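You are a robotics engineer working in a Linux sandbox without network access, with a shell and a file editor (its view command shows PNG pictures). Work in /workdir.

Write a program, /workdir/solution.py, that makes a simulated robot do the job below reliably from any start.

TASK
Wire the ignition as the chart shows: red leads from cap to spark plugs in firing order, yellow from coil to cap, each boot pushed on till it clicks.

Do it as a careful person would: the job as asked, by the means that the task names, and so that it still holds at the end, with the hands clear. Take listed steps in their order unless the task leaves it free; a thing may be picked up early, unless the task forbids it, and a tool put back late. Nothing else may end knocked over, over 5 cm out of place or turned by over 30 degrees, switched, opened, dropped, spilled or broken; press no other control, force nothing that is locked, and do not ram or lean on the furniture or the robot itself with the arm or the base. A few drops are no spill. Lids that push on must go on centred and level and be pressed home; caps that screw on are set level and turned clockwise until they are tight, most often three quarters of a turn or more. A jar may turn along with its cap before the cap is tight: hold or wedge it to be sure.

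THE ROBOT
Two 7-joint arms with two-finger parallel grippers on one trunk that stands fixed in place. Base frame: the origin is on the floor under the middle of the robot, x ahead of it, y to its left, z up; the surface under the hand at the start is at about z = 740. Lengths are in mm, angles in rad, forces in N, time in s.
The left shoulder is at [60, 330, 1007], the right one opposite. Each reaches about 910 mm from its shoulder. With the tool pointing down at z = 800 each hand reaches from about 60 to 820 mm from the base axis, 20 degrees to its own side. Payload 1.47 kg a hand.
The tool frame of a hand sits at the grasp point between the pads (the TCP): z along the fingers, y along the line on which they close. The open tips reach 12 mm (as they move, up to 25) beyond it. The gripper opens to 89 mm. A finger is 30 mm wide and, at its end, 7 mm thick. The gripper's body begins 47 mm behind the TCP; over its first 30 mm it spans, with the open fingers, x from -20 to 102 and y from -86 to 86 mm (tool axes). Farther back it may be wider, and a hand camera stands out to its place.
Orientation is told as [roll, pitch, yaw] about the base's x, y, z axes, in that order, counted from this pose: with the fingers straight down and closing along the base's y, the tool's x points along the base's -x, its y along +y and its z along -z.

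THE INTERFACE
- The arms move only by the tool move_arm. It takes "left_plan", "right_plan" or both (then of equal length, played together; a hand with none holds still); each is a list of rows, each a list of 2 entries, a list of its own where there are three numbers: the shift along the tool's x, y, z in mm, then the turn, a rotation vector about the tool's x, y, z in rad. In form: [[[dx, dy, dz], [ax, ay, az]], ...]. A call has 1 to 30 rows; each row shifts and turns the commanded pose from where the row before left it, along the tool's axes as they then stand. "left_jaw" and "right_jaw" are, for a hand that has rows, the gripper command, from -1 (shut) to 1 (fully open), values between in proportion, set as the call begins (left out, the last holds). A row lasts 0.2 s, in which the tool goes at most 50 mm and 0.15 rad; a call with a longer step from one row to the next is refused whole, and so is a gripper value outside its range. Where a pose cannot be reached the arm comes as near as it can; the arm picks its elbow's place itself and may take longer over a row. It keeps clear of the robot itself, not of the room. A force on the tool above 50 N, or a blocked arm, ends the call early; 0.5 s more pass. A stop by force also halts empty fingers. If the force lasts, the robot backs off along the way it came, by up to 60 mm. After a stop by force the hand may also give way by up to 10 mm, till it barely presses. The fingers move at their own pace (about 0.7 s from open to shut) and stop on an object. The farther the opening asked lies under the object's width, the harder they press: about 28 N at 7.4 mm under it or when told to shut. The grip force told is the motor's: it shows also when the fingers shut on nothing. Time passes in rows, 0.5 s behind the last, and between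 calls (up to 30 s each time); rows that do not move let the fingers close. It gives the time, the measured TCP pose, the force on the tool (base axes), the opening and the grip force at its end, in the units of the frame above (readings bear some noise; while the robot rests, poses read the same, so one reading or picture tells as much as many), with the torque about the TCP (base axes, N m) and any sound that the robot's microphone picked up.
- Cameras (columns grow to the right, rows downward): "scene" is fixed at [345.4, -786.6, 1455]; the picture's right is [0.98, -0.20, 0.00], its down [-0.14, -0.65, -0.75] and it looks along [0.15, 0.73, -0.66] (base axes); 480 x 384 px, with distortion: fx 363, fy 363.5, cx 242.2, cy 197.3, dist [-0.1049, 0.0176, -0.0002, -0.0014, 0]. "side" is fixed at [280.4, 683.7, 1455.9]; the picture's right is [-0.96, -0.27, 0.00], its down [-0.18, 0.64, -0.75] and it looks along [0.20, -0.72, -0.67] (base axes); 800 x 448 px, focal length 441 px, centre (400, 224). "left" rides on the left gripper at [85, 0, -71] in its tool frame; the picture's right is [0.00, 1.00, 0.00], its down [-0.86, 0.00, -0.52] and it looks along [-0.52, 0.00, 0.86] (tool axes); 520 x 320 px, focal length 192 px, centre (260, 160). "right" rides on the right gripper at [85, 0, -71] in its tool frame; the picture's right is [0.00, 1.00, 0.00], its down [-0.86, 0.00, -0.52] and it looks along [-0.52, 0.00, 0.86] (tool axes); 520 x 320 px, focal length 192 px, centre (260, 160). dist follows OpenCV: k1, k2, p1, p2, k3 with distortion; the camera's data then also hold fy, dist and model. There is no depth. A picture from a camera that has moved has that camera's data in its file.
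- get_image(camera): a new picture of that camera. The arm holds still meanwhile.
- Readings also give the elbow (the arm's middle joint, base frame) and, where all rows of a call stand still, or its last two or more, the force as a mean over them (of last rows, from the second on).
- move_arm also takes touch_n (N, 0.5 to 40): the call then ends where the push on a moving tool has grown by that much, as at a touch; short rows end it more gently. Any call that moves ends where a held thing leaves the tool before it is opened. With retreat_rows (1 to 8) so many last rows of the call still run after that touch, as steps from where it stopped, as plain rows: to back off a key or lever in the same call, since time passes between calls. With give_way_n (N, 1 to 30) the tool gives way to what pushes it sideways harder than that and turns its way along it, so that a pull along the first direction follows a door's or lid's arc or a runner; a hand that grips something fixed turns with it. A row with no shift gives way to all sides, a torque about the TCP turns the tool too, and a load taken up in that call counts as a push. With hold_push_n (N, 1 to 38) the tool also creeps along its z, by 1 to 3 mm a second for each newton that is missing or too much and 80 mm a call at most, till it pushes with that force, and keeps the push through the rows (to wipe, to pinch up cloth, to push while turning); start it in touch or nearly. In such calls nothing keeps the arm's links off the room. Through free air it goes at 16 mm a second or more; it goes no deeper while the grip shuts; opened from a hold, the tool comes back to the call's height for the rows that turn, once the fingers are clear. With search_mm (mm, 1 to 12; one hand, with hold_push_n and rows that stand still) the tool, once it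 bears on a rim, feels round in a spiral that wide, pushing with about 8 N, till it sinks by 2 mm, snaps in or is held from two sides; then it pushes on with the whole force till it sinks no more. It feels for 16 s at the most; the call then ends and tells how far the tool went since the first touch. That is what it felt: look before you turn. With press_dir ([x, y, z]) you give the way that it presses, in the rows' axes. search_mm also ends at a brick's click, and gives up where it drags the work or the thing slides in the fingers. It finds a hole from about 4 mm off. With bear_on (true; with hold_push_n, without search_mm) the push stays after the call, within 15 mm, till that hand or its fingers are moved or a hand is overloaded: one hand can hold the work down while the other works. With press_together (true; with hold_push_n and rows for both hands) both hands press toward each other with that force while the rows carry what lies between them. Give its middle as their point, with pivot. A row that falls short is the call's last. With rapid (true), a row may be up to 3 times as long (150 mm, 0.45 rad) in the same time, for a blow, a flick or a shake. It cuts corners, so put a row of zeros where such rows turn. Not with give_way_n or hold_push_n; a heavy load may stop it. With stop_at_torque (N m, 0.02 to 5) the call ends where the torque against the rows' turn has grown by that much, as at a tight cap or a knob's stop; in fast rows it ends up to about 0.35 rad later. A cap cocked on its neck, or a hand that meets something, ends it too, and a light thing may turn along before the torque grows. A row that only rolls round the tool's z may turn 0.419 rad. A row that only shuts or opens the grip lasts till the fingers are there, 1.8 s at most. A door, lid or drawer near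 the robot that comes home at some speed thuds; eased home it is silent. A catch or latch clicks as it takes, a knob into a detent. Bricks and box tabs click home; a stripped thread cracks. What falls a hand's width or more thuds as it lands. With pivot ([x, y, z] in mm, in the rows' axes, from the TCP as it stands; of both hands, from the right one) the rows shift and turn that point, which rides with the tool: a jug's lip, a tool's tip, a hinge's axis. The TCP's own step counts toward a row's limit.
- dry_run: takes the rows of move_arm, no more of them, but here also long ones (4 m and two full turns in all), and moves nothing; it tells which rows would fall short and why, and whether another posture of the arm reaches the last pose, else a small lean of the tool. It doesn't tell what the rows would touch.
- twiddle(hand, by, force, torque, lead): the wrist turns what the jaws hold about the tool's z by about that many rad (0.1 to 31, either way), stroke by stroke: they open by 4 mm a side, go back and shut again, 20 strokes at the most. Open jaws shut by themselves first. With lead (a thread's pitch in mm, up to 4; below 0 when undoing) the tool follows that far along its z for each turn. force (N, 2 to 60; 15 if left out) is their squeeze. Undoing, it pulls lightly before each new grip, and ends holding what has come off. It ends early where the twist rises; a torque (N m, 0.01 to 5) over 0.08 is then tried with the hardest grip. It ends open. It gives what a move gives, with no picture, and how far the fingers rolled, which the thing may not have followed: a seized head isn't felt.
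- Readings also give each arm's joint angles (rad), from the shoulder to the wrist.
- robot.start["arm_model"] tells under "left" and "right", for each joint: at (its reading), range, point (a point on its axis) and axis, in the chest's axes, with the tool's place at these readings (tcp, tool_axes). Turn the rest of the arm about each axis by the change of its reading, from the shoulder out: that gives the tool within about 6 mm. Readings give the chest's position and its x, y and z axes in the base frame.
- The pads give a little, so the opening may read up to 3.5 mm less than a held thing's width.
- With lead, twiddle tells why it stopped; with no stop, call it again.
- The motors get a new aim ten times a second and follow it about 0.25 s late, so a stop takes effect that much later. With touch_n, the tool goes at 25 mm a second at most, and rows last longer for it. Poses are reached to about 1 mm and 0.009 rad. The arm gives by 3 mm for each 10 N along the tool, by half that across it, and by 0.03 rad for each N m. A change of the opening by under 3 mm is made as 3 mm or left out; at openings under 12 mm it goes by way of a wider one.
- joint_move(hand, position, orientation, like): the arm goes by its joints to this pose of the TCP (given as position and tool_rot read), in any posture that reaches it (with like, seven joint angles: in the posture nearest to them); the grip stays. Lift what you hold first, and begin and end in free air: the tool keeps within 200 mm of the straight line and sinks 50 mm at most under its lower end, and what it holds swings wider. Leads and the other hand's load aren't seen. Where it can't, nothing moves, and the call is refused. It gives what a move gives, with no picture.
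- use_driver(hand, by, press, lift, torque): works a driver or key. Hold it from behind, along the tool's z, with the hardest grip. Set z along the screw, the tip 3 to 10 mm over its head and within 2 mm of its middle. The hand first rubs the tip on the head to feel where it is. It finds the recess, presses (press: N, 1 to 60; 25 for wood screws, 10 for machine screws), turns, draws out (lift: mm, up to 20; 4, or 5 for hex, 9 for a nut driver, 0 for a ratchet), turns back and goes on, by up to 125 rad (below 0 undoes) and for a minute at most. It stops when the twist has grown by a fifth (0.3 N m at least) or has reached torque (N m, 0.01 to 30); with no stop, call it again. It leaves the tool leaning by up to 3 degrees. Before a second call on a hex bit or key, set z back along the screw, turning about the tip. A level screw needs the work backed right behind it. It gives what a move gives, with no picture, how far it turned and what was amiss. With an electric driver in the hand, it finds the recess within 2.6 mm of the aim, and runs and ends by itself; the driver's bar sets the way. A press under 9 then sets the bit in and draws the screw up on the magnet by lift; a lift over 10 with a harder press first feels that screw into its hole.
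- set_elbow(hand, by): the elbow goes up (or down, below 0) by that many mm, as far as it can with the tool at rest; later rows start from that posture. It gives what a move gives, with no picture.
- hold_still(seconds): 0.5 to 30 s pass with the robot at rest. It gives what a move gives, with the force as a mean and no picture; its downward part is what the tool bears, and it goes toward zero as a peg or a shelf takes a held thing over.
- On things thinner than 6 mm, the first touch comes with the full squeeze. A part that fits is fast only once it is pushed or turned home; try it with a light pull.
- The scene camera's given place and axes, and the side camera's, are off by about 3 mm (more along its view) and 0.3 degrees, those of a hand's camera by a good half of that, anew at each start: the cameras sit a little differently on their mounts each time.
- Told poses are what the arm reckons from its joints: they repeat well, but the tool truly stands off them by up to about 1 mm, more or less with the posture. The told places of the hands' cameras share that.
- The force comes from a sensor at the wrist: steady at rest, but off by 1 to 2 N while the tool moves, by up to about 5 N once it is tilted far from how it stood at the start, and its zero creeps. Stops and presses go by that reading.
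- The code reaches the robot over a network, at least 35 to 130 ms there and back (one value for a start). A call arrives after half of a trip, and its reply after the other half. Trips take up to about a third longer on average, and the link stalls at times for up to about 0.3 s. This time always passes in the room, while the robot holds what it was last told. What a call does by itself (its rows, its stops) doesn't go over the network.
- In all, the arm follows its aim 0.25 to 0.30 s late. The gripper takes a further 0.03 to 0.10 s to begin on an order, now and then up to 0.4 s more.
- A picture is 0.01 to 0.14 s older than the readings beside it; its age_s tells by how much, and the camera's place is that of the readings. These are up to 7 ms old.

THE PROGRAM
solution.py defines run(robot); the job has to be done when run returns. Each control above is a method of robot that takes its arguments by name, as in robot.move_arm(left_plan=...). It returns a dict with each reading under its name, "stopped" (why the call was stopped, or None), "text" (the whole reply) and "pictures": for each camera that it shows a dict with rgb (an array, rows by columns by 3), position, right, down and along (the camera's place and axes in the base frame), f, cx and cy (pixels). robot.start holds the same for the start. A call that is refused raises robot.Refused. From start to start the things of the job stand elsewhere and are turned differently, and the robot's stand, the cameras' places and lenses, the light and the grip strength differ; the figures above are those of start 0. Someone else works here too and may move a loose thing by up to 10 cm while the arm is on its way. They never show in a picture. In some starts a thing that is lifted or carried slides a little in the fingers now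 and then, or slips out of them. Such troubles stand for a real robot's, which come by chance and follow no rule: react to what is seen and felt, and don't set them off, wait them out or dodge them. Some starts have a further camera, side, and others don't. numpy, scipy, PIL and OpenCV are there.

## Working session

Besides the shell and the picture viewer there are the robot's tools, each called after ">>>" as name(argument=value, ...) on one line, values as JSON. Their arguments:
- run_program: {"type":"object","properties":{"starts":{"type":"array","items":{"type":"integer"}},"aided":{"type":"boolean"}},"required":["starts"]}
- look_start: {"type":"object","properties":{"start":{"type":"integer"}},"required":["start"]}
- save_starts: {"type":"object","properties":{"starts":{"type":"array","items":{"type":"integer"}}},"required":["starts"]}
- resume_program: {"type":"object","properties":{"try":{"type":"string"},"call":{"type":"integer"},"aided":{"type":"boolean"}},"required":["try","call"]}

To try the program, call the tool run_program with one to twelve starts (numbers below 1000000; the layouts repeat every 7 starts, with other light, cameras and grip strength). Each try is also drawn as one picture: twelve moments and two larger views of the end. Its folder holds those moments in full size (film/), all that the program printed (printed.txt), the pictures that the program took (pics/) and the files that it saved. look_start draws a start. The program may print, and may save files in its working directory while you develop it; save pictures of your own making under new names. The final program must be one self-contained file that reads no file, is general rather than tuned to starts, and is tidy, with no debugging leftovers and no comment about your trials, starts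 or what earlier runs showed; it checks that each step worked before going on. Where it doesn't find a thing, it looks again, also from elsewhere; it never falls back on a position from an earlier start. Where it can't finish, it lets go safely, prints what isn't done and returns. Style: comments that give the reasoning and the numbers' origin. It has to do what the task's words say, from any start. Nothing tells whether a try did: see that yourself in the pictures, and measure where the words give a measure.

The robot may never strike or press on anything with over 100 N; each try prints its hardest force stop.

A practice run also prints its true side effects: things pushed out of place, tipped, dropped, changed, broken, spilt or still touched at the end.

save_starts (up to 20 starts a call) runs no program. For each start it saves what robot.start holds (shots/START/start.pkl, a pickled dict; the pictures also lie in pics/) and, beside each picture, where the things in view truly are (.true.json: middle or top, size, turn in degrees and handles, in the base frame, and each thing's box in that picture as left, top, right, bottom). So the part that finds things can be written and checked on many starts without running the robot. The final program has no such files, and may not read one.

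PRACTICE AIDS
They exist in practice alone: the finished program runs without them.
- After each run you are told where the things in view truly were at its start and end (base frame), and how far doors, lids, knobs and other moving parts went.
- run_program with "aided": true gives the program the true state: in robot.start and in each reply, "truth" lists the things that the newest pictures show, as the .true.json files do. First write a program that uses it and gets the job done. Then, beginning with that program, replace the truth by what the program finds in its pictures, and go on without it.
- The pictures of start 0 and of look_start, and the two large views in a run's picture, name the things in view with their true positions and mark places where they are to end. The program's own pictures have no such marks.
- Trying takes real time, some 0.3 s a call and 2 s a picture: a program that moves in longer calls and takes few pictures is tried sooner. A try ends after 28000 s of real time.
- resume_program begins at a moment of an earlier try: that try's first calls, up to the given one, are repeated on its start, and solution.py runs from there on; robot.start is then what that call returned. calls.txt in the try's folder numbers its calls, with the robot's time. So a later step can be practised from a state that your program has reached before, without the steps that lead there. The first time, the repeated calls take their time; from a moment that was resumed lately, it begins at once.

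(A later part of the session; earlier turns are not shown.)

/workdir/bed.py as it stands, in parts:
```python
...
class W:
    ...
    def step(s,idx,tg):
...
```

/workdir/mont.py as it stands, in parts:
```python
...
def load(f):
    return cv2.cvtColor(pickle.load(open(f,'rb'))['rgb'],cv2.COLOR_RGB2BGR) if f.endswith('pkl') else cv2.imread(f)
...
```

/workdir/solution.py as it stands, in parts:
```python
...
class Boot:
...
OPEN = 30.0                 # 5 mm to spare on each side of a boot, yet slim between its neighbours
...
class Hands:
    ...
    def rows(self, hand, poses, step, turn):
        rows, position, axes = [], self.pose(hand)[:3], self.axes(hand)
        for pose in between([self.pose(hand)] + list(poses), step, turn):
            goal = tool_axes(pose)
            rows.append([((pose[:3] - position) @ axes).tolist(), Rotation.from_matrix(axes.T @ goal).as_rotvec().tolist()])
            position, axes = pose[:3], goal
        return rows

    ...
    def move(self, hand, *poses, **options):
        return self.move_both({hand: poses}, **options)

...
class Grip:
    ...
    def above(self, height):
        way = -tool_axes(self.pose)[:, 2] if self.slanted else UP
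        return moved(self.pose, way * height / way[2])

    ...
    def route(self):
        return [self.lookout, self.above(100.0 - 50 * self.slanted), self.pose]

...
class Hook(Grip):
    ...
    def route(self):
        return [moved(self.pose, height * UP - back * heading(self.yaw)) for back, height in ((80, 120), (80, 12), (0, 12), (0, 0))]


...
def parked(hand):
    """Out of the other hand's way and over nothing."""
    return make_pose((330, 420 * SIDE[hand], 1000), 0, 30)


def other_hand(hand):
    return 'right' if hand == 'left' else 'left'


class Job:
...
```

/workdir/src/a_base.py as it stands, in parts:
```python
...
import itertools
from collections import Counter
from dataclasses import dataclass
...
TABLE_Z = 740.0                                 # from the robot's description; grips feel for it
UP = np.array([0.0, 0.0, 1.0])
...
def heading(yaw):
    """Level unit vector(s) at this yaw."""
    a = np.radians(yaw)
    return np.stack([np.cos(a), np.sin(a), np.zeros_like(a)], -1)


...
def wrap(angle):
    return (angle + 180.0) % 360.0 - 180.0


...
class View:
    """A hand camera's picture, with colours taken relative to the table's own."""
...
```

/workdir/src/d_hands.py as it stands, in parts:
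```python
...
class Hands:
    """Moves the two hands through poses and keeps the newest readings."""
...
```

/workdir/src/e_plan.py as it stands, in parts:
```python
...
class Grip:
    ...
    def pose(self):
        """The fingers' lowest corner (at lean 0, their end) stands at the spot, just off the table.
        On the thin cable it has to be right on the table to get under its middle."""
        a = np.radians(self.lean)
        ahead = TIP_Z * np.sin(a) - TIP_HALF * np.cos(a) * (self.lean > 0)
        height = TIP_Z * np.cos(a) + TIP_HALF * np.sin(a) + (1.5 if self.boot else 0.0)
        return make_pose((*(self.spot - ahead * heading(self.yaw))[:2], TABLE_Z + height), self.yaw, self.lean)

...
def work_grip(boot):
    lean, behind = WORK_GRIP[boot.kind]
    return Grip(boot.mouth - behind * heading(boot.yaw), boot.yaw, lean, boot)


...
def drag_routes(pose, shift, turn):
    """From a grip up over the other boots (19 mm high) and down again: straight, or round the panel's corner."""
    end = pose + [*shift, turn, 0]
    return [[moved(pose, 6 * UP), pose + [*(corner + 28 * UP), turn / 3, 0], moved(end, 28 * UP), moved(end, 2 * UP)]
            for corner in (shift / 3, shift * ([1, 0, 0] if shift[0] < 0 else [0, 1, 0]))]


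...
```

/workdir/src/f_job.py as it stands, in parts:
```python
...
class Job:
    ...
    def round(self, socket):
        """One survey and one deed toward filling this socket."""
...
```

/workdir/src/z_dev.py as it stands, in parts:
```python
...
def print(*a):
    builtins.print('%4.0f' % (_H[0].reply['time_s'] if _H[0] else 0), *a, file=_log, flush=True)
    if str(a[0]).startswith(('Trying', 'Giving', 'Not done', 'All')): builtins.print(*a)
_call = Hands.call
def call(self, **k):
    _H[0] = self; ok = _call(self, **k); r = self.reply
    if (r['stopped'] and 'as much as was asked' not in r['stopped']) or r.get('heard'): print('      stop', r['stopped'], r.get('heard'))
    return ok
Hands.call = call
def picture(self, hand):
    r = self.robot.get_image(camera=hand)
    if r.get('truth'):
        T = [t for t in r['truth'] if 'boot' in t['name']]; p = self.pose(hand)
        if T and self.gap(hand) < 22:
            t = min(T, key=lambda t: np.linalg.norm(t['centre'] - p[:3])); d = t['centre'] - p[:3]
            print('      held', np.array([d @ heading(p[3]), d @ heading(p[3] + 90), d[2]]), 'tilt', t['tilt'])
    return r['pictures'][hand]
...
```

View /workdir/v/a.png

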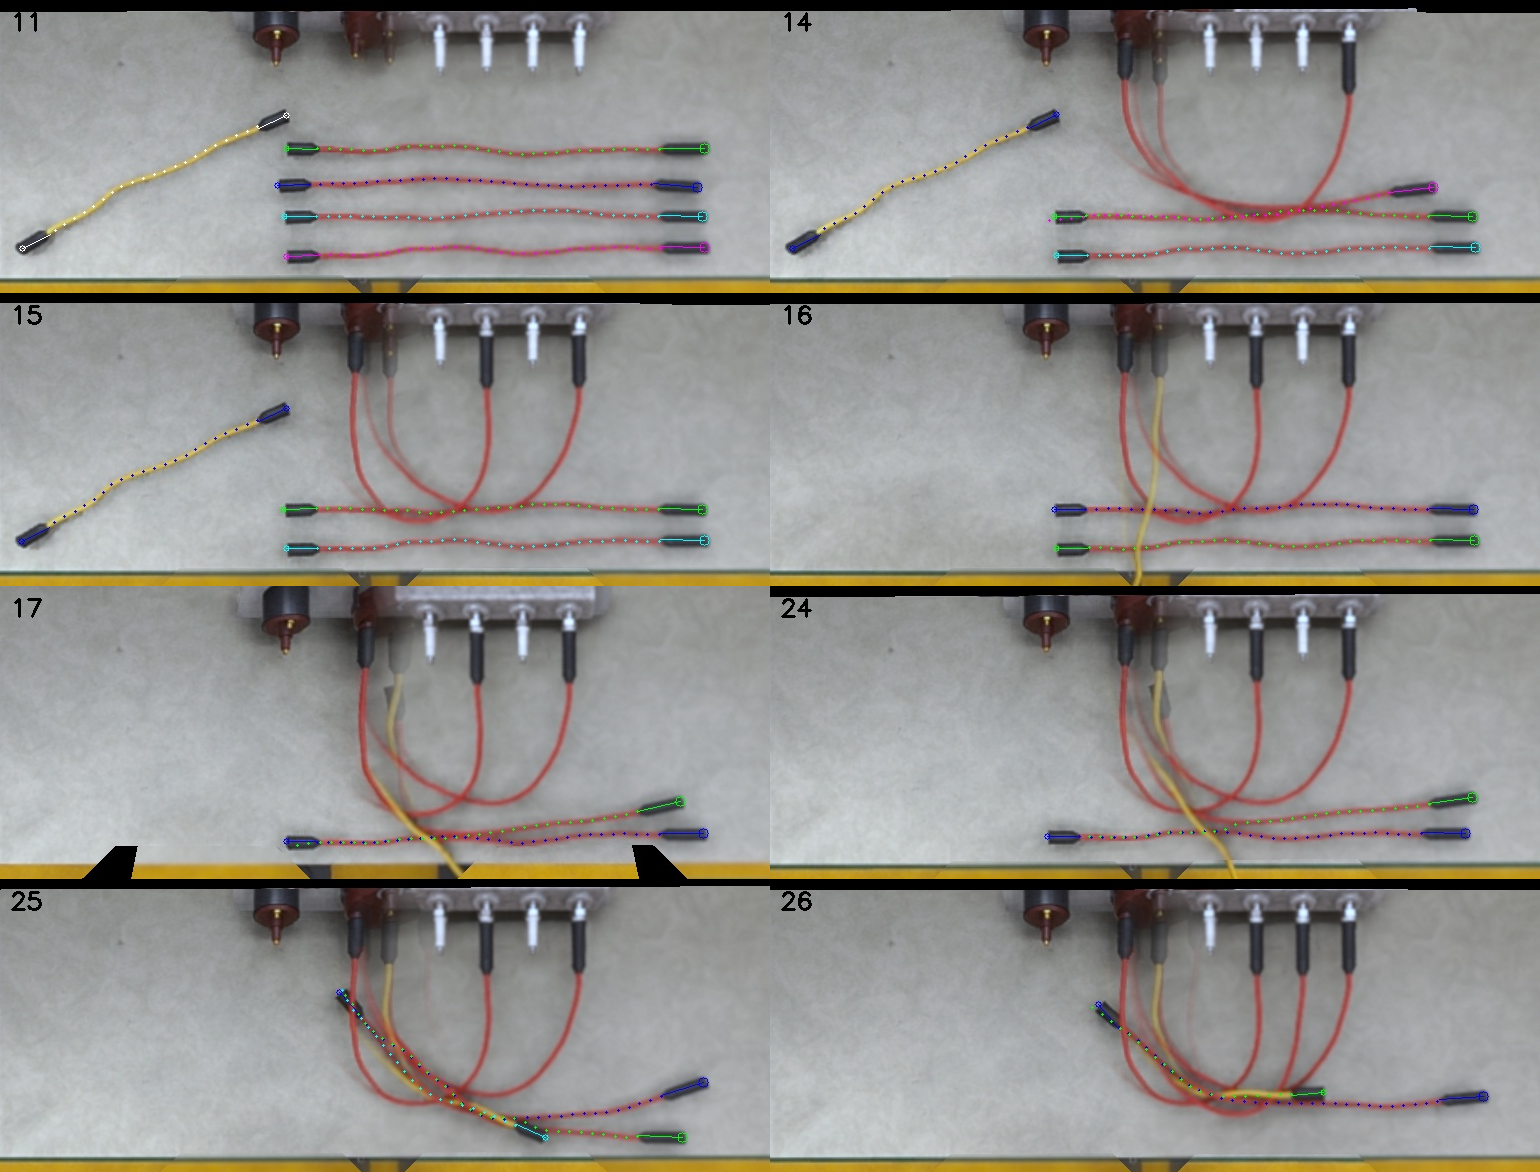

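```bash
cd /workdir && ls runs/012_start0 | head -20; ls runs/012_start0/film runs/012_start0/pics | head -30; awk '$0 ~ /35[0-9]\.[0-9]/' runs/012_start0/calls.txt | head -8 | cut -c1-300; sed -n 1,5p runs/012_start0/calls.txt | cut -c1-300; cat kin.py | head -60
```

```text
calls.txt
film
film.png
log.txt
pics
printed.txt
s01.jpg
s02.jpg
s03.jpg
s04.jpg
s05.jpg
s06.jpg
s07.jpg
s08.jpg
s09.jpg
s10.jpg
s11.jpg
s12.jpg
s13.jpg
s14.jpg
runs/012_start0/film:
00_0s.png
01_41s.png
02_87s.png
03_134s.png
04_190s.png
05_264s.png
06_407s.png
07_561s.png
08_694s.png
09_813s.png
10_1003s.png
11_1132s.png

runs/012_start0/pics:
000_left.json
000_left.png
000_right.json
000_right.png
000_scene.json
000_scene.png
000_side.json
000_side.png
004_left.json
004_left.png
005_right.json
005_right.png
009_left.json
009_left.png
011_left.json
236 351.8 s move_arm
237 351.9 s get_image
238 352.7 s move_arm
239 354.6 s move_arm
240 356.2 s move_arm
241 357.7 s move_arm
242 358.5 s move_arm
243 359.9 s move_arm
1 4.6 s move_arm
2 6.3 s move_arm
3 6.4 s get_image
4 6.4 s get_image
5 10.6 s move_arm
import numpy as np,pickle
from scipy.spatial.transform import Rotation as Rot
def ori(yaw, lean):
    return (Rot.from_euler('z', yaw, degrees=True) * Rot.from_euler('y', -lean, degrees=True)).as_matrix() @ np.diag([1., -1., -1.])
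def turn(a,t):
    K=np.array([[0,-a[2],a[1]],[a[2],0,-a[0]],[-a[1],a[0],0]]);return np.eye(3)+np.sin(t)*K+(1-np.cos(t))*K@K
class Chain:
    def __init__(s,m):
        s.at=np.array(m['at']);s.lim=np.array(m['range']);s.P=np.array(m['point'])+[0,0,1007];A=np.array(m['axis']);s.A=A/np.linalg.norm(A,axis=1)[:,None]
        s.t=np.array(m['tcp'])+[0,0,1007];s.R=np.array(m['tool_axes']).T
    def fk(s,q):
        R=np.eye(3);t=np.zeros(3);P=[];A=[]
        for i in range(7):
            p=R@s.P[i]+t;a=R@s.A[i];P.append(p);A.append(a)
            Q=turn(a,q[i]-s.at[i]);R=Q@R;t=Q@(t-p)+p
        return R@s.t+t,R@s.R,np.array(P),np.array(A)
    def ik(s,p,R,q0,rest=None,it=80):
        q=np.array(q0,float);rest=q.copy() if rest is None else rest
        for k in range(it):
            x,Q,P,A=s.fk(q)
            e=np.r_[(p-x)/300,Rot.from_matrix(R@Q.T).as_rotvec()]
            J=np.vstack([np.cross(A,x-P).T/300,A.T])
            Ji=J.T@np.linalg.inv(J@J.T+1e-3*np.eye(6))
            dq=Ji@e+(0.2 if k<it-15 else 0)*(np.eye(7)-np.linalg.pinv(J)@J)@(rest-q)
            q=np.clip(q+dq*min(1,0.4/max(abs(dq).max(),1e-9)),s.lim[:,0]+.05,s.lim[:,1]-.05)
        return q,np.linalg.norm(e)*300,P,np.linalg.svd(J)[1][-1]
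if __name__=='__main__':
    np.set_printoptions(precision=2,suppress=True,linewidth=160)
    M=pickle.load(open('shots/0/start.pkl','rb'))['arm_model']
    for h in ('right','left'):
        c=Chain(M[h]); print(h, c.fk(np.zeros(7))[2][[0,2,3,4,6]].round())
        rest=np.array([1.0,-0.3,-0.6,2.2,0,0.8,0.5])
        for p,y,l in [((330,300,770),90,55),((380,110,770),90,55),((550,300,770),90,55),((630,280,770),105,55),((320,-210,770),-90,55),((420,-420,770),-90,55),((560,-380,770),-90,55),((550,10,810),0,55),((550,60,880),0,55),((550,155,825),0,45),((530,-90,825),0,45),((530,-260,825),0,45),((450,0,850),0,55),((450,-200,850),0,45)]:
            q,e,P,sv=c.ik(np.array(p),ori(y,l),rest)
            print(p,y,l,q,'err %.1f sv %.2f'%(e,sv),'elbow',P[3].round(),'wrist',P[5].round())
```

View /workdir/runs/012_start2/film.png

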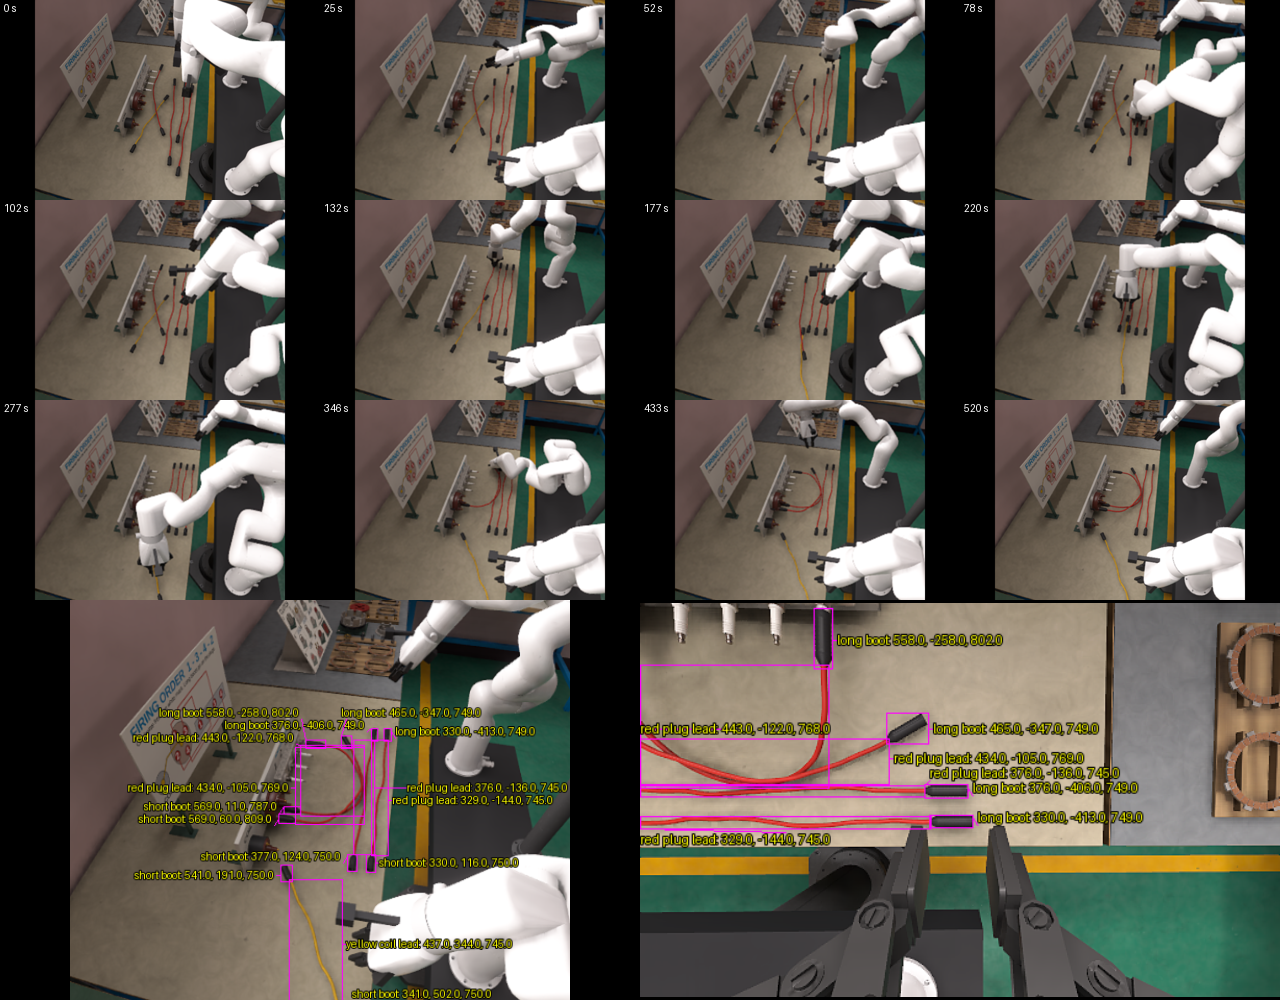

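```bash
cd /workdir && python3 - <<'E'
import pickle,numpy as np
np.set_printoptions(precision=2,suppress=True,linewidth=160)
M=pickle.load(open('shots/0/start.pkl','rb'))['arm_model']
for h in M:
    if h in('left','right'):
        print(h); print(np.array(M[h]['range']).T); print(np.array(M[h]['at'])); print(np.array(M[h]['point']).round(0)); print(np.array(M[h]['axis']).round(2)); print(M[h]['tcp'])
E
awk '$2>405 && $2<422' runs/012_start2/calls.txt; awk '$2>335 && $2<358' runs/012_start0/calls.txt
python3 - <<'E'
import re
s=open('/workdir/src/z_dev.py').read()
s=s.replace("def picture(self, hand):\n    r = self.robot","""_mb = Hands.move_both
def move_both(self, routes, *a, **k):
    ok = _mb(self, routes, *a, **k)
    for h, ps in routes.items():
        e = self.pose(h) - ps[-1]; e[3] = wrap(e[3])
        if (ok and np.abs(e[:5]).max() > 3) or VERBOSE: print('      OFF', h, ps[-1], e, np.round(self.reply[h + '_joint angles'], 2).tolist(), self.reply[h + '_wrist_force'], self.reply['text'][:200 * VERBOSE].replace('\\n', ' '))
    return ok
VERBOSE = 0
Hands.move_both = move_both
def picture(self, hand):
    r = self.robot""")
open('/workdir/src/z_dev.py','w').write(s)
E
```

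```text
left
[[-3.05 -2.02 -3.05 -0.05 -3.05 -1.66 -3.05]
 [ 3.05  2.06  3.05  3.16  3.05  3.11  3.05]]
[ 1.07 -0.45 -0.39  1.9  -0.17  1.66 -2.44]
[[ 60. 330.   0.]
 [ 60. 330.   0.]
 [ -1. 443. 263.]
 [ 37. 414. 285.]
 [300. 208. 392.]
 [300. 208. 392.]
 [358. 158. 295.]]
[[ 0.    0.   -1.  ]
 [ 0.88  0.48  0.  ]
 [ 0.21 -0.38 -0.9 ]
 [ 0.65  0.74 -0.17]
 [-0.76  0.64 -0.09]
 [ 0.65  0.76 -0.  ]
 [-0.    0.    1.  ]]
[358.1, 158.2, 145.5]
right
[[-3.05 -2.02 -3.05 -0.05 -3.05 -1.66 -3.05]
 [ 3.05  2.06  3.05  3.16  3.05  3.11  3.05]]
[ 1.45 -0.43 -0.85  2.01 -0.32  1.43 -2.44]
[[  60. -330.    0.]
 [  60. -330.    0.]
 [  45. -452.  266.]
 [  88. -426.  280.]
 [ 372. -220.  307.]
 [ 372. -220.  307.]
 [ 430. -172.  210.]]
[[ 0.    0.    1.  ]
 [-0.99  0.12  0.  ]
 [-0.05 -0.42  0.91]
 [-0.58  0.75  0.31]
 [ 0.76  0.64 -0.14]
 [-0.64  0.77 -0.  ]
 [ 0.    0.   -1.  ]]
[430.0, -171.6, 60.2]
264 409.0 s move_arm
265 409.1 s get_image
266 409.2 s get_image
267 410.3 s dry_run
268 410.4 s dry_run
269 410.7 s dry_run
270 410.8 s dry_run
271 410.9 s dry_run
272 414.7 s move_arm
273 414.8 s get_image
274 416.3 s move_arm
275 418.9 s move_arm
276 420.1 s move_arm
277 421.0 s move_arm
278 421.8 s move_arm
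224 337.1 s move_arm
225 337.1 s get_image
226 337.2 s get_image
227 338.4 s dry_run
228 338.5 s dry_run
229 342.5 s move_arm
230 342.5 s get_image
231 344.7 s move_arm
232 346.3 s move_arm
233 347.4 s move_arm
234 348.6 s move_arm
235 348.6 s get_image
236 351.8 s move_arm
237 351.9 s get_image
238 352.7 s move_arm
239 354.6 s move_arm
240 356.2 s move_arm
241 357.7 s move_arm
```

```bash
cd /workdir && cat > exp10.py <<'E'

VERBOSE = 1
def run(robot):
    job = Job(robot); H = job.hands; H.yaw = {'left': 0., 'right': 0.}; _H[0] = H
    print(H.pose('right'), H.reply['right_joint angles'], H.pose('left'))
    g = Grip(np.array([467., -357, 749]), 119., 0., Boot('long', np.array([465., -354, 749]), -61., .5, {}))
    print(robot.dry_run(right_plan=H.rows('right', g.route, 400., 40.))['text'])
    H.move_both({'right': [g.lookout], 'left': [parked('left')]}, gap=OPEN)
    H.move('right', g.route[1], g.above(24.0), step=30.0, gap=g.opening)
    H.move('right', g.pose, step=5.0, touch_n=8)
    print(H.reply['text'])
    robot.get_image(camera='right'); robot.get_image(camera='scene')
E
cat src/[a-z]_*.py exp10.py > solution.py
```

```text
(no output)
```

>>> resume_program(try="012_start2", call=264)

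```text
start 2: the program ran to its end; ended at 419 s after 7 calls; force stops 0; side effects: none; picture: runs/013_start2/film.png
truly, at the start (base frame, mm): red plug lead middle [330.0, 72.0, 745.0]; short boot middle [339.0, 332.0, 750.0], turned 178.0 degrees; long boot middle [321.0, -197.0, 749.0], turned -2.0 degrees; red plug lead middle [364.0, -95.0, 745.0]; short boot middle [364.0, 165.0, 750.0], turned 180.0 degrees; long boot middle [364.0, -364.0, 749.0], turned 0.0 degrees; red plug lead middle [413.0, 31.0, 745.0]; short boot middle [386.0, 289.0, 750.0], turned -174.0 degrees; long boot middle [441.0, -237.0, 749.0], turned 6.0 degrees; red plug lead middle [537.0, -104.0, 747.0]; short boot middle [451.0, 139.0, 750.0], turned -141.0 degrees; long boot middle [557.0, -368.0, 749.0], turned -5.0 degrees; yellow coil lead middle [531.0, 82.0, 745.0]; short boot middle [575.0, 262.0, 750.0], turned 168.0 degrees; short boot middle [473.0, -93.0, 750.0], turned -21.0 degrees
truly, at the end (base frame, mm): red plug lead middle [329.0, -144.0, 745.0]; short boot middle [330.0, 116.0, 750.0], turned 178.0 degrees; long boot middle [330.0, -413.0, 749.0], turned 1.0 degrees; red plug lead middle [376.0, -136.0, 745.0]; short boot middle [377.0, 124.0, 750.0], turned 180.0 degrees; long boot middle [376.0, -406.0, 749.0], turned 0.0 degrees; red plug lead middle [434.0, -105.0, 769.0]; short boot middle [569.0, 60.0, 809.0], turned 48.0 degrees; long boot middle [465.0, -347.0, 749.0], turned -149.0 degrees; red plug lead middle [443.0, -122.0, 768.0]; short boot middle [569.0, 11.0, 787.0], turned 97.0 degrees; long boot middle [558.0, -258.0, 802.0], turned 90.0 degrees; yellow coil lead middle [437.0, 344.0, 745.0]; short boot middle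 [341.0, 502.0, 750.0], turned 30.0 degrees; short boot middle [541.0, 191.0, 750.0], turned -144.0 degrees
```

```bash
cd /workdir && cat runs/013_start2/log.txt | cut -c1-600
```

```text
 409 [ 355.  -169.8 1089.5    0.    22.1] [1.995, 0.908, -2.286, 2.012, -2.349, -1.415, 2.768] [ 354.6  169.9 1089.6   -0.    22.5]
 409 every row is in reach
 413       OFF right [ 509.4 -433.4  909.7  119.    25. ] [0.5 0.9 0.8 0.2 0.3] [2.64, -0.9, -2.85, 1.02, -3.06, -1.56, 0.77] [0.2, 1.1, 1.2] time_s: 413.0 left_position: [329.1, 420.3, 1000.9] left_tool_rot: [0.0, 0.52, 3.142] left_wrist_force: [-0.4, 0.1, 0.2] left_wrist_torque: [0.0, -0.04, 0.0] left_finger_gap: 29.9 left_gripper_force: 
 413       OFF left [ 330.  420. 1000.    0.   30.] [-0.9  0.3  0.9  0.  -0.2] [0.14, -1.32, -0.52, 2.9, -0.51, 1.0, 0.03] [-0.4, 0.1, 0.2] time_s: 413.0 left_position: [329.1, 420.3, 1000.9] left_tool_rot: [0.0, 0.52, 3.142] left_wrist_force: [-0.4, 0.1, 0.2] left_wrist_torque: [0.0, -0.04, 0.0] left_finger_gap: 29.9 left_gripper_force: 
 414       OFF right [ 467. -357.  790.  119.    0.] [  9.1 -18.9  86.   -0.2   7.1] [2.88, -0.48, -3.03, 1.68, -3.08, -1.04, 0.87] [-0.6, 0.3, 0.1] time_s: 414.4 left_position: [329.0, 420.5, 1000.9] left_tool_rot: [0.0, 0.52, -3.142] left_wrist_force: [0.0, -0.3, 0.0] left_wrist_torque: [0.03, 0.01, 0.02] left_finger_gap: 29.9 left_gripper_force
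 418       OFF right [ 467. -357.  766.  119.    0.] [ 3.4 -6.8 53.2 -0.2  5.7] [2.9, -0.51, -3.03, 1.8, -3.08, -0.86, 0.88] [0.0, 0.5, 0.3] time_s: 418.2 left_position: [329.1, 420.2, 1000.9] left_tool_rot: [0.002, 0.52, -3.142] left_wrist_force: [-0.4, -0.3, 0.3] left_wrist_torque: [0.04, -0.01, 0.03] left_finger_gap: 29.9 left_gripper_f
 418 time_s: 418.2
left_position: [329.1, 420.2, 1000.9]
left_tool_rot: [0.002, 0.52, -3.142]
left_wrist_force: [-0.4, -0.3, 0.3]
left_wrist_torque: [0.04, -0.01, 0.03]
left_finger_gap: 29.9
left_gripper_force: 0.0
left_joint angles: [0.143, -1.316, -0.517, 2.902, -0.513, 1.005, 0.03]
left_elbow: [-206.0, 395.1, 1125.1]
right_position: [470.4, -363.8, 819.2]
right_tool_rot: [0.04, 0.099, -1.064]
right_wrist_force: [0.0, 0.5, 0.3]
right_wrist_torque: [-0.09, 0.02, -0.01]
right_finger_gap: 29.6
right_gripper_force: 0.0
right_joint angles: [2.901, -0.513, -3.03, 1.803, -3.077, -0.855, 0.881]
right_elbow: [245.0, -370.1, 1236.9]
right joints allow a turn about the tool's z of: [2.094, -3.84]
chest position: [-0.1, 0.0, 1007.0]
chest axes: [[1.0, 0.0, 0.0001], [0.0, 1.0, 0.0], [-0.0001, 0.0, 1.0]]
```

```bash
cd /workdir && mkdir -p old/v2 && cp src/*.py old/v2/ && cat > src/d_hands.py <<'E'


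# ---------------------------------------------------------------------------------- the hands

# A pose is (x, y, z, yaw, lean, roll) of the TCP. At lean 0 the fingers point down; a lean swings
# them forward, toward the yaw, with the camera on top. A roll then tips the hand to its right.
SIDE = {'left': 1.0, 'right': -1.0}
FLIP = np.diag([1.0, -1, -1])                   # the tool's axes at yaw, lean and roll 0
TOLD_ZERO = np.diag([-1.0, 1, -1])              # and at the robot's own zero
OPEN = 30.0                 # 5 mm to spare on each side of a boot, yet slim between its neighbours
OPEN_FOR_CABLE = 18.0
FULL_GAP = 88.8
TIP_Z, TIP_HALF = 24.5, 15.0                    # end and half width of a nearly shut finger

# Boxes round the hand at that opening, in the tool's frame: pads, fingers, knuckles (two), body,
# camera, the box under the body, wrist.
HAND_BOXES = np.array([
    [(-15, -22, 10), (15, 22, 25)], [(-17, -29, -22), (17, 29, 10)], [(-20, -48, -34), (20, 48, -22)],
    [(-22, -62, -47), (22, 62, -34)], [(-38, -62, -170), (38, 62, -47)], [(30, -22, -135), (108, 22, -65)],
    [(-60, -25, -125), (-35, 25, -90)], [(-48, -48, -320), (48, 48, -170)]], float)


def make_pose(position, yaw, lean, roll=0.0):
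    return np.array([*position, yaw, lean, roll], float)


def moved(pose, shift, turn=0.0):
    return pose + make_pose(shift, turn, 0)


def tool_axes(pose):
    return Rotation.from_euler('ZXY', [pose[3], pose[5], -pose[4]], degrees=True).as_matrix() @ FLIP


def between(poses, step, turn):
    """Poses along the straight legs through these, the first left out, in steps no larger than given.
    Each entry may also hold a pose for each hand; the two then keep in step."""
    result = []
    for a, b in zip(poses, poses[1:]):
        count = np.linalg.norm(np.reshape(b - a, (-1, 2, 3)), axis=2) / [step, turn]
        result += list(np.linspace(a, b, int(np.ceil(max(count.max(), 1))) + 1)[1:])
    return result


def looking_at(spot, yaw, height, lean):
    """The pose that has the camera this high over the table and the spot 50 rows over its middle."""
    ahead = height * np.tan(np.radians(lean - 31.0 + 14.5))    # the camera looks 31 degrees under the fingers
    pose = make_pose((*(spot - ahead * heading(yaw))[:2], TABLE_Z + height), yaw, lean)
    return moved(pose, -tool_axes(pose) @ [85.0, 0, -71.0])


class Hands:
    """Moves the two hands through poses and keeps the newest readings."""

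    # Elbow up and every joint well inside its range, for a hand held over the table at yaw 0.
    GOOD_POSTURE = {'left': [0.9, -0.7, -0.4, 2.3, -0.2, 1.5, 0.5], 'right': [0.9, -0.7, -0.4, 2.3, -0.2, 1.5, 0.5]}

    def __init__(self, robot):
        self.robot, self.reply = robot, robot.start
        self.side_shift = {hand: 0.0 for hand in SIDE}
        # The wrists start half a turn from yaw 0, each wound its own way.
        self.yaw = {'left': -170.0, 'right': 170.0}
        self.heard = []

    def pose(self, hand):
        axes = Rotation.from_euler('xyz', self.reply[hand + '_tool_rot']).as_matrix() @ TOLD_ZERO
        yaw, roll, pitch = Rotation.from_matrix(axes @ FLIP).as_euler('ZXY', degrees=True)
        return make_pose(self.reply[hand + '_position'], self.yaw[hand] + wrap(yaw - self.yaw[hand]), -pitch, roll)

    def gap(self, hand):
        return self.reply[hand + '_finger_gap']

    def rows(self, hand, poses):
        poses = [self.pose(hand), *poses]
        return [[((b[:3] - a[:3]) @ tool_axes(a)).tolist(), Rotation.from_matrix(tool_axes(a).T @ tool_axes(b)).as_rotvec().tolist()]
                for a, b in zip(poses, poses[1:])]

    def call(self, control, **arguments):
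        """One call that moves; tells whether it ran to its end."""
        self.reply = control(**arguments)
        if self.reply.get('heard'):
            self.heard.append(str(self.reply['heard']))
        for hand in SIDE:
            self.yaw[hand] = self.pose(hand)[3]
        return not self.reply['stopped']

    def move_both(self, routes, gap=None, step=45.0, **options):
        """Each hand named goes through its poses, leg by leg together. Tells whether all arrived."""
        legs = max(map(len, routes.values()))
        stations = [[self.pose(hand), *route] + [route[-1]] * (legs - len(route)) for hand, route in routes.items()]
        path = np.array(between(np.swapaxes(stations, 0, 1), step, 7.5))    # a row may turn 0.15 rad
        if gap is not None:
            options.update({hand + '_jaw': 2 * gap / FULL_GAP - 1 for hand in routes})
        for first in range(0, len(path), 20):   # under half a turn a call, so the yaw can be followed
            part = dict(zip(routes, np.swapaxes(path[first:first + 20], 0, 1)))
            if not self.call(self.robot.move_arm, **{hand + '_plan': self.rows(hand, part[hand]) for hand in part}, **options):
                return False
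            # Poses are reached to 1 mm and half a degree; 4 off means that the arm is at a limit.
            if any(np.abs(self.pose(hand) - part[hand][-1]).max() > 4 for hand in part):
                return False
        return True

    def move(self, hand, *poses, **options):
        return self.move_both({hand: poses}, **options)

    def shift(self, hand, shift, **options):
        return self.move(hand, moved(self.pose(hand), shift), **options)

    def set_gap(self, hand, gap):
        self.call(self.robot.move_arm, **{hand + '_plan': [[[0, 0, 0], [0, 0, 0]]], hand + '_jaw': 2 * gap / FULL_GAP - 1})

    def straighten(self, hand, pose):
        """Where a wrist is nearly straight, rows can flip it or the shoulder into a posture that has
        little range left. Such an arm goes to this pose, in free air, by its joints."""
        if np.abs(np.subtract(self.reply[hand + '_joint angles'], self.GOOD_POSTURE[hand])).max() > 1.3:
            orientation = Rotation.from_matrix(tool_axes(pose) @ TOLD_ZERO).as_euler('xyz').tolist()
            with suppress(self.robot.Refused):
                self.call(self.robot.joint_move, hand=hand, position=pose[:3].tolist(), orientation=orientation, like=self.GOOD_POSTURE[hand])
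                self.yaw[hand] = wrap(self.yaw[hand])

    def can_reach(self, hand, poses):
        rows = self.rows(hand, between([self.pose(hand), *poses], 400.0, 40.0))
        with suppress(self.robot.Refused):
            return 'fall short' not in self.robot.dry_run(**{hand + '_plan': rows})['text']
        return False

    def picture(self, hand):
        return self.robot.get_image(camera=hand)['pictures'][hand]

    def view(self, hand):
        return View(self.picture(hand), self.side_shift[hand])
E
sed -i 's/^from collections import Counter/from collections import Counter\nfrom contextlib import suppress/' src/a_base.py
python3 - <<'E'
s=open('/workdir/src/z_dev.py').read()
s=s.replace("def call(self, **k):\n    _H[0] = self; ok = _call(self, **k)","def call(self, c, **k):\n    _H[0] = self; ok = _call(self, c, **k)\n    if 'like' in k: print('      joint_move', k['hand'], np.round(self.reply[k['hand'] + '_joint angles'], 2).tolist())\n    pass")
s=s.replace("    pass; r = self.reply","    r = self.reply")
s=s.replace("if (ok and np.abs(e[:5]).max() > 3) or VERBOSE:","if (not self.reply['stopped'] and np.abs(e).max() > 3) or VERBOSE:")
s=s.replace(", self.reply['text'][:200 * VERBOSE].replace('\\n', ' '))",")")
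open('/workdir/src/z_dev.py','w').write(s)
E
cat > exp11.py <<'E'

def run(robot):
    job = Job(robot); H = job.hands; _H[0] = H
    J = lambda h: np.round(H.reply[h + '_joint angles'], 2).tolist()
    home = {h: make_pose((355, 170 * s, 1090), 0, 22) for h, s in SIDE.items()}
    H.move_both({h: [home[h]] for h in SIDE}, gap=OPEN); print('first', J('left'), J('right'))
    def reset(h):
        H.move_both({k: [home[k]] for k in SIDE}); print('   back', J('left'), J('right'))
        for k in SIDE: H.straighten(k, home[k])
    def go(h, name, route):
        route = [moved(p, 45 * UP) for p in route]
        print(name, h, 'reach', H.can_reach(h, route))
        H.move_both({h: route[:1], other_hand(h): [parked(other_hand(h))]}); print('    ', J(h))
        for p in route[1:]:
            ok = H.move(h, p, step=25.); print('    ', J(h), ok)
        H.shift(h, 120 * UP); reset(h)
    def G(k, x, y, yaw): return work_grip(Boot(k, np.array([x, y, 749.]), yaw, .5, {}))
    def plug(h, g, y, z):
        go(h, 'plug %d %d -> %d' % (*g.spot[:2], y), g.route + [make_pose((*g.pose[:2], 870), g.yaw * .85, g.lean), make_pose((460, y, 870), 0, g.lean), make_pose((460, y, z - 45 + 17), 0, g.lean), make_pose((510, y, z - 45 + 17), 0, g.lean)])
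    for h in ('left', 'right'):
        plug(h, G('short', 470, 125, 90), 11, 789); plug(h, G('short', 378, 125, 90), -10, 839); plug(h, G('short', 332, 125, 90), 40, 860)
    plug('right', G('long', 472, -415, -65), -258, 803); plug('right', G('long', 414, -360, -84), -146, 803); plug('right', G('long', 320, -386, -92), -90, 803)
E
sed -i 's/    end = pose + \[\*shift, turn, 0\]/    end = moved(pose, shift, turn)/; s/pose + \[\*(corner + 28 \* UP), turn \/ 3, 0\]/moved(pose, corner + 28 * UP, turn \/ 3)/' src/e_plan.py
cat src/[a-z]_*.py exp11.py > solution.py; python3 -m py_compile solution.py; grep -n "def call" -A6 src/z_dev.py
```

```text
11:def call(self, c, **k):
12-    _H[0] = self; ok = _call(self, c, **k)
13-    if 'like' in k: print('      joint_move', k['hand'], np.round(self.reply[k['hand'] + '_joint angles'], 2).tolist())
14-    r = self.reply
15-    if (r['stopped'] and 'as much as was asked' not in r['stopped']) or r.get('heard'): print('      stop', r['stopped'], r.get('heard'))
16-    return ok
17-Hands.call = call
```

>>> run_program(starts=[0], aided=true)

```text
start 0: the program ran to its end; ended at 170 s after 95 calls; force stops 0; side effects: none; picture: runs/014_start0/film.png
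truly, at the start (base frame, mm): red plug lead middle [321.0, 55.0, 745.0]; short boot middle [326.0, 315.0, 750.0], turned 179.0 degrees; long boot middle [315.0, -214.0, 749.0], turned -1.0 degrees; red plug lead middle [376.0, -128.0, 745.0]; short boot middle [380.0, 132.0, 750.0], turned 179.0 degrees; long boot middle [372.0, -397.0, 749.0], turned -1.0 degrees; red plug lead middle [530.0, 45.0, 745.0]; short boot middle [528.0, 305.0, 750.0], turned 179.0 degrees; long boot middle [529.0, -225.0, 749.0], turned 0.0 degrees; red plug lead middle [489.0, -101.0, 745.0]; short boot middle [549.0, 151.0, 750.0], turned -29.0 degrees; long boot middle [432.0, -364.0, 749.0], turned 168.0 degrees; yellow coil lead middle [579.0, 119.0, 745.0]; short boot middle [613.0, 301.0, 750.0], turned -9.0 degrees; short boot middle [546.0, -63.0, 750.0], turned 167.0 degrees
truly, at the end (base frame, mm): red plug lead middle [321.0, 55.0, 745.0]; short boot middle [326.0, 315.0, 750.0], turned 179.0 degrees; long boot middle [315.0, -214.0, 749.0], turned -1.0 degrees; red plug lead middle [376.0, -128.0, 745.0]; short boot middle [380.0, 132.0, 750.0], turned 179.0 degrees; long boot middle [372.0, -397.0, 749.0], turned -1.0 degrees; red plug lead middle [530.0, 45.0, 745.0]; short boot middle [528.0, 305.0, 750.0], turned 179.0 degrees; long boot middle [529.0, -225.0, 749.0], turned 0.0 degrees; red plug lead middle [489.0, -101.0, 745.0]; short boot middle [549.0, 151.0, 750.0], turned -29.0 degrees; long boot middle [432.0, -364.0, 749.0], turned 168.0 degrees; yellow coil lead middle [579.0, 119.0, 745.0]; short boot middle [613.0, 301.0, 750.0], turned -9.0 degrees; short boot middle [546.0, -63.0, 750.0], turned 167.0 degrees
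```

```bash
cd /workdir && cut -c1-200 runs/014_start0/log.txt
```

```text
   6 first [0.22, -0.8, 0.29, 2.44, 0.04, 1.13, 0.45] [0.53, -0.76, 0.07, 2.43, -0.18, 1.15, 0.64]
   6 plug 470 119 -> 11 left reach True
  10      [0.04, 0.56, 0.97, 1.55, -0.68, 1.67, 2.66]
  12      [0.31, 0.75, 0.74, 1.49, -0.94, 2.05, 2.73] True
  13      [0.34, 0.92, 0.68, 1.51, -0.98, 1.92, 2.83] True
  15      [0.26, 0.63, 0.79, 1.7, -1.03, 1.91, 2.62] True
  18      [-0.16, 0.04, 1.04, 2.42, -1.69, 0.75, 2.27] True
  19      [0.01, 0.51, 0.92, 2.4, -2.04, 1.12, 2.49] True
  20      [-0.02, 0.57, 0.86, 2.29, -2.11, 1.06, 2.43] True
  24    back [0.48, -0.76, 0.11, 2.44, -0.13, 1.14, 0.6] [0.54, -0.77, 0.07, 2.44, -0.18, 1.14, 0.64]
  24 plug 378 119 -> -10 left reach False
  28      [0.19, 0.23, 0.78, 1.86, -0.4, 1.51, 2.66]
  30      [0.42, 0.52, 0.64, 1.78, -0.7, 1.93, 2.83] True
  31      [0.44, 0.72, 0.59, 1.8, -0.76, 1.78, 2.95] True
  33      [0.38, 0.41, 0.72, 1.95, -0.8, 1.82, 2.71] True
  36      [0.2, 0.1, 0.73, 2.36, -1.66, 0.8, 2.26] True
  37      [0.2, 0.29, 0.75, 2.36, -1.85, 0.93, 2.42] True
  38      [0.18, 0.38, 0.69, 2.25, -1.92, 0.89, 2.36] True
  42    back [0.55, -0.76, 0.06, 2.44, -0.19, 1.15, 0.65] [0.52, -0.77, 0.08, 2.44, -0.17, 1.14, 0.64]
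  42 plug 332 119 -> 40 left reach False
  46      [0.2, 0.11, 0.81, 1.97, -0.31, 1.48, 2.68]
  47      [0.4, 0.45, 0.7, 1.89, -0.62, 1.91, 2.89] True
  49      [0.45, 0.66, 0.64, 1.92, -0.7, 1.76, 3.04] True
  50      [0.42, 0.34, 0.74, 2.03, -0.71, 1.81, 2.77] True
  53      [0.14, -0.05, 0.67, 2.48, -1.72, 0.65, 2.3] True
  54      [0.16, 0.08, 0.68, 2.48, -1.86, 0.75, 2.44] True
  55      [0.12, 0.19, 0.62, 2.36, -1.94, 0.72, 2.38] True
  59    back [0.6, -0.76, 0.04, 2.44, -0.22, 1.16, 0.68] [0.53, -0.77, 0.08, 2.44, -0.17, 1.15, 0.64]
  59 plug 470 119 -> 11 right reach True
  62      [1.08, 0.12, -0.48, 2.04, 0.58, 0.82, -1.34]
  64      [0.96, 0.31, -0.37, 2.08, 1.61, 0.85, -2.17] True
  66      [0.9, 0.54, -0.31, 2.05, 1.82, 0.9, -2.42] True
  67      [0.99, 0.24, -0.29, 2.15, 1.87, 0.59, -2.22] True
  70      [2.11, 0.94, -1.31, 1.95, 3.08, -0.34, -1.89] True
  72      [2.04, 1.18, -1.13, 1.95, 3.08, -0.21, -1.62] True
  73      [1.88, 1.18, -1.09, 1.85, 3.01, -0.18, -1.62] True
  77    back [0.59, -0.76, 0.03, 2.44, -0.21, 1.16, 0.67] [2.1, -0.56, -0.89, 2.01, 2.34, -1.43, -1.79]
  81       joint_move right [0.81, -0.76, -0.12, 2.43, -0.35, 1.2, 0.8]
  81 plug 378 119 -> -10 right reach True
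  84      [1.8, -0.24, -1.01, 2.34, 0.17, 0.63, -0.92]
  86      [2.52, -0.87, -1.61, 2.46, 0.6, -0.11, -1.63] True
  87      [2.67, -1.17, -1.84, 2.44, 0.44, -0.29, -1.77] True
  88      [2.62, -0.95, -1.56, 2.53, 0.66, -0.51, -1.54] True
  91       OFF right [460. -10. 915.   0.  58.   0.] [-17.6  25.3   1.2  17.9  -0.2  -0.2] [3.06, -1.19, -1.66, 2.33, 0.86, -1.65, -1.14] [-0.2, -0.4, 0.2]
  91      [3.06, -1.19, -1.66, 2.33, 0.86, -1.65, -1.14] False
  92       OFF right [460. -10. 856.   0.  58.   0.] [-16.3  22.6  57.7  17.    0.1   0.2] [3.06, -1.19, -1.67, 2.33, 0.85, -1.66, -1.12] [-0.3, -0.5, 0.6]
  92      [3.06, -1.19, -1.67, 2.33, 0.85, -1.66, -1.12] False
  92       OFF right [510. -10. 856.   0.  58.   0.] [-57.1  17.8  51.2  15.2  -0.3   0.2] [3.06, -1.2, -1.69, 2.31, 0.84, -1.66, -1.11] [0.1, -0.7, 0.6]
  92      [3.06, -1.2, -1.69, 2.31, 0.84, -1.66, -1.11] False
  96    back [0.59, -0.76, 0.03, 2.44, -0.22, 1.16, 0.68] [2.15, -0.62, -0.89, 2.03, 2.29, -1.46, -1.74]
 100       joint_move right [0.82, -0.76, -0.12, 2.43, -0.36, 1.2, 0.8]
 100 plug 332 119 -> 40 right reach True
 104      [1.74, -0.38, -0.88, 2.46, -0.02, 0.59, -0.71]
 106      [2.5, -0.87, -1.61, 2.62, 0.22, -0.23, -1.25] True
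 107      [2.71, -1.12, -1.92, 2.57, 0.08, -0.42, -1.41] True
 108      [2.64, -0.79, -1.59, 2.67, 0.4, -0.56, -1.16] True
 110       OFF right [460.  40. 915.   0.  58.   0.] [-59.3  30.6   0.8  35.7  -0.1  -0.1] [3.06, -1.2, -1.61, 2.4, 0.79, -1.48, -1.28] [-0.1, -0.6, 0.1]
 110      [3.06, -1.2, -1.61, 2.4, 0.79, -1.48, -1.28] False
 111       OFF right [460.  40. 877.   0.  58.   0.] [-59.3  30.7  38.6  35.7  -0.1  -0.1] [3.06, -1.2, -1.61, 2.4, 0.79, -1.48, -1.28] [0.0, -0.4, 0.4]
 111      [3.06, -1.2, -1.61, 2.4, 0.79, -1.48, -1.28] False
 112       OFF right [510.  40. 877.   0.  58.   0.] [-107.5   29.6   37.5   35.2   -0.1   -0.1] [3.06, -1.2, -1.61, 2.4, 0.78, -1.49, -1.27] [0.3, -0.6, 0.1]
 112      [3.06, -1.2, -1.61, 2.4, 0.78, -1.49, -1.27] False
 116    back [0.59, -0.76, 0.03, 2.44, -0.22, 1.16, 0.68] [2.13, -0.6, -0.89, 2.02, 2.31, -1.45, -1.75]
 120       joint_move right [0.82, -0.77, -0.12, 2.43, -0.36, 1.19, 0.8]
 120 plug 469 -410 -> -258 right reach True
 123      [0.34, -0.39, -0.12, 2.52, -0.57, 1.0, 1.68]
 124      [0.18, -0.22, -0.06, 2.58, -1.11, 0.86, 2.06] True
 126      [0.15, 0.09, -0.06, 2.57, -1.39, 0.74, 2.43] True
 128      [0.14, -0.28, -0.09, 2.66, -1.23, 0.71, 1.97] True
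 130      [0.26, -0.36, -0.24, 2.73, -1.94, 0.09, 1.9] True
 131      [0.65, -0.05, -0.48, 2.66, -2.65, 0.28, 2.77] True
 132      [0.63, 0.12, -0.47, 2.47, -2.77, 0.22, 2.93] True
 136    back [0.59, -0.75, 0.03, 2.43, -0.21, 1.16, 0.68] [0.88, -0.77, -0.16, 2.42, -0.4, 1.21, 0.84]
 136 plug 413 -355 -> -146 right reach True
 139      [0.43, -0.3, 0.0, 2.41, -0.44, 1.21, 2.09]
 141      [0.34, -0.17, 0.05, 2.5, -0.81, 1.21, 2.3] True
 143      [0.31, 0.1, 0.04, 2.53, -0.95, 1.02, 2.55] True
 144      [0.38, -0.3, -0.01, 2.63, -0.92, 1.08, 2.2] True
 147      [0.45, -0.26, -0.01, 2.65, -1.54, 0.31, 1.85] True
 148      [0.47, 0.05, 0.01, 2.58, -2.14, 0.38, 2.52] True
 149      [0.43, 0.17, -0.02, 2.42, -2.14, 0.34, 2.46] True
 152    back [0.61, -0.75, 0.02, 2.43, -0.22, 1.16, 0.68] [0.86, -0.77, -0.15, 2.43, -0.38, 1.2, 0.83]
 152 plug 320 -381 -> -90 right reach True
 156      [0.32, -0.57, 0.12, 2.61, -0.33, 1.31, 2.15]
 157      [0.22, -0.45, 0.18, 2.73, -0.66, 1.29, 2.31] True
 158      [0.15, -0.12, 0.21, 2.79, -0.84, 1.02, 2.62] True
 160      [0.28, -0.62, 0.16, 2.87, -0.74, 1.18, 2.16] True
 163      [0.35, -0.16, 0.25, 2.56, -1.4, 0.38, 1.85] True
 165      [0.35, 0.12, 0.28, 2.5, -1.91, 0.48, 2.39] True
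 166      [0.3, 0.23, 0.24, 2.36, -1.94, 0.44, 2.34] True
 170    back [0.6, -0.76, 0.03, 2.44, -0.23, 1.16, 0.68] [0.7, -0.76, -0.04, 2.43, -0.29, 1.17, 0.74]
```

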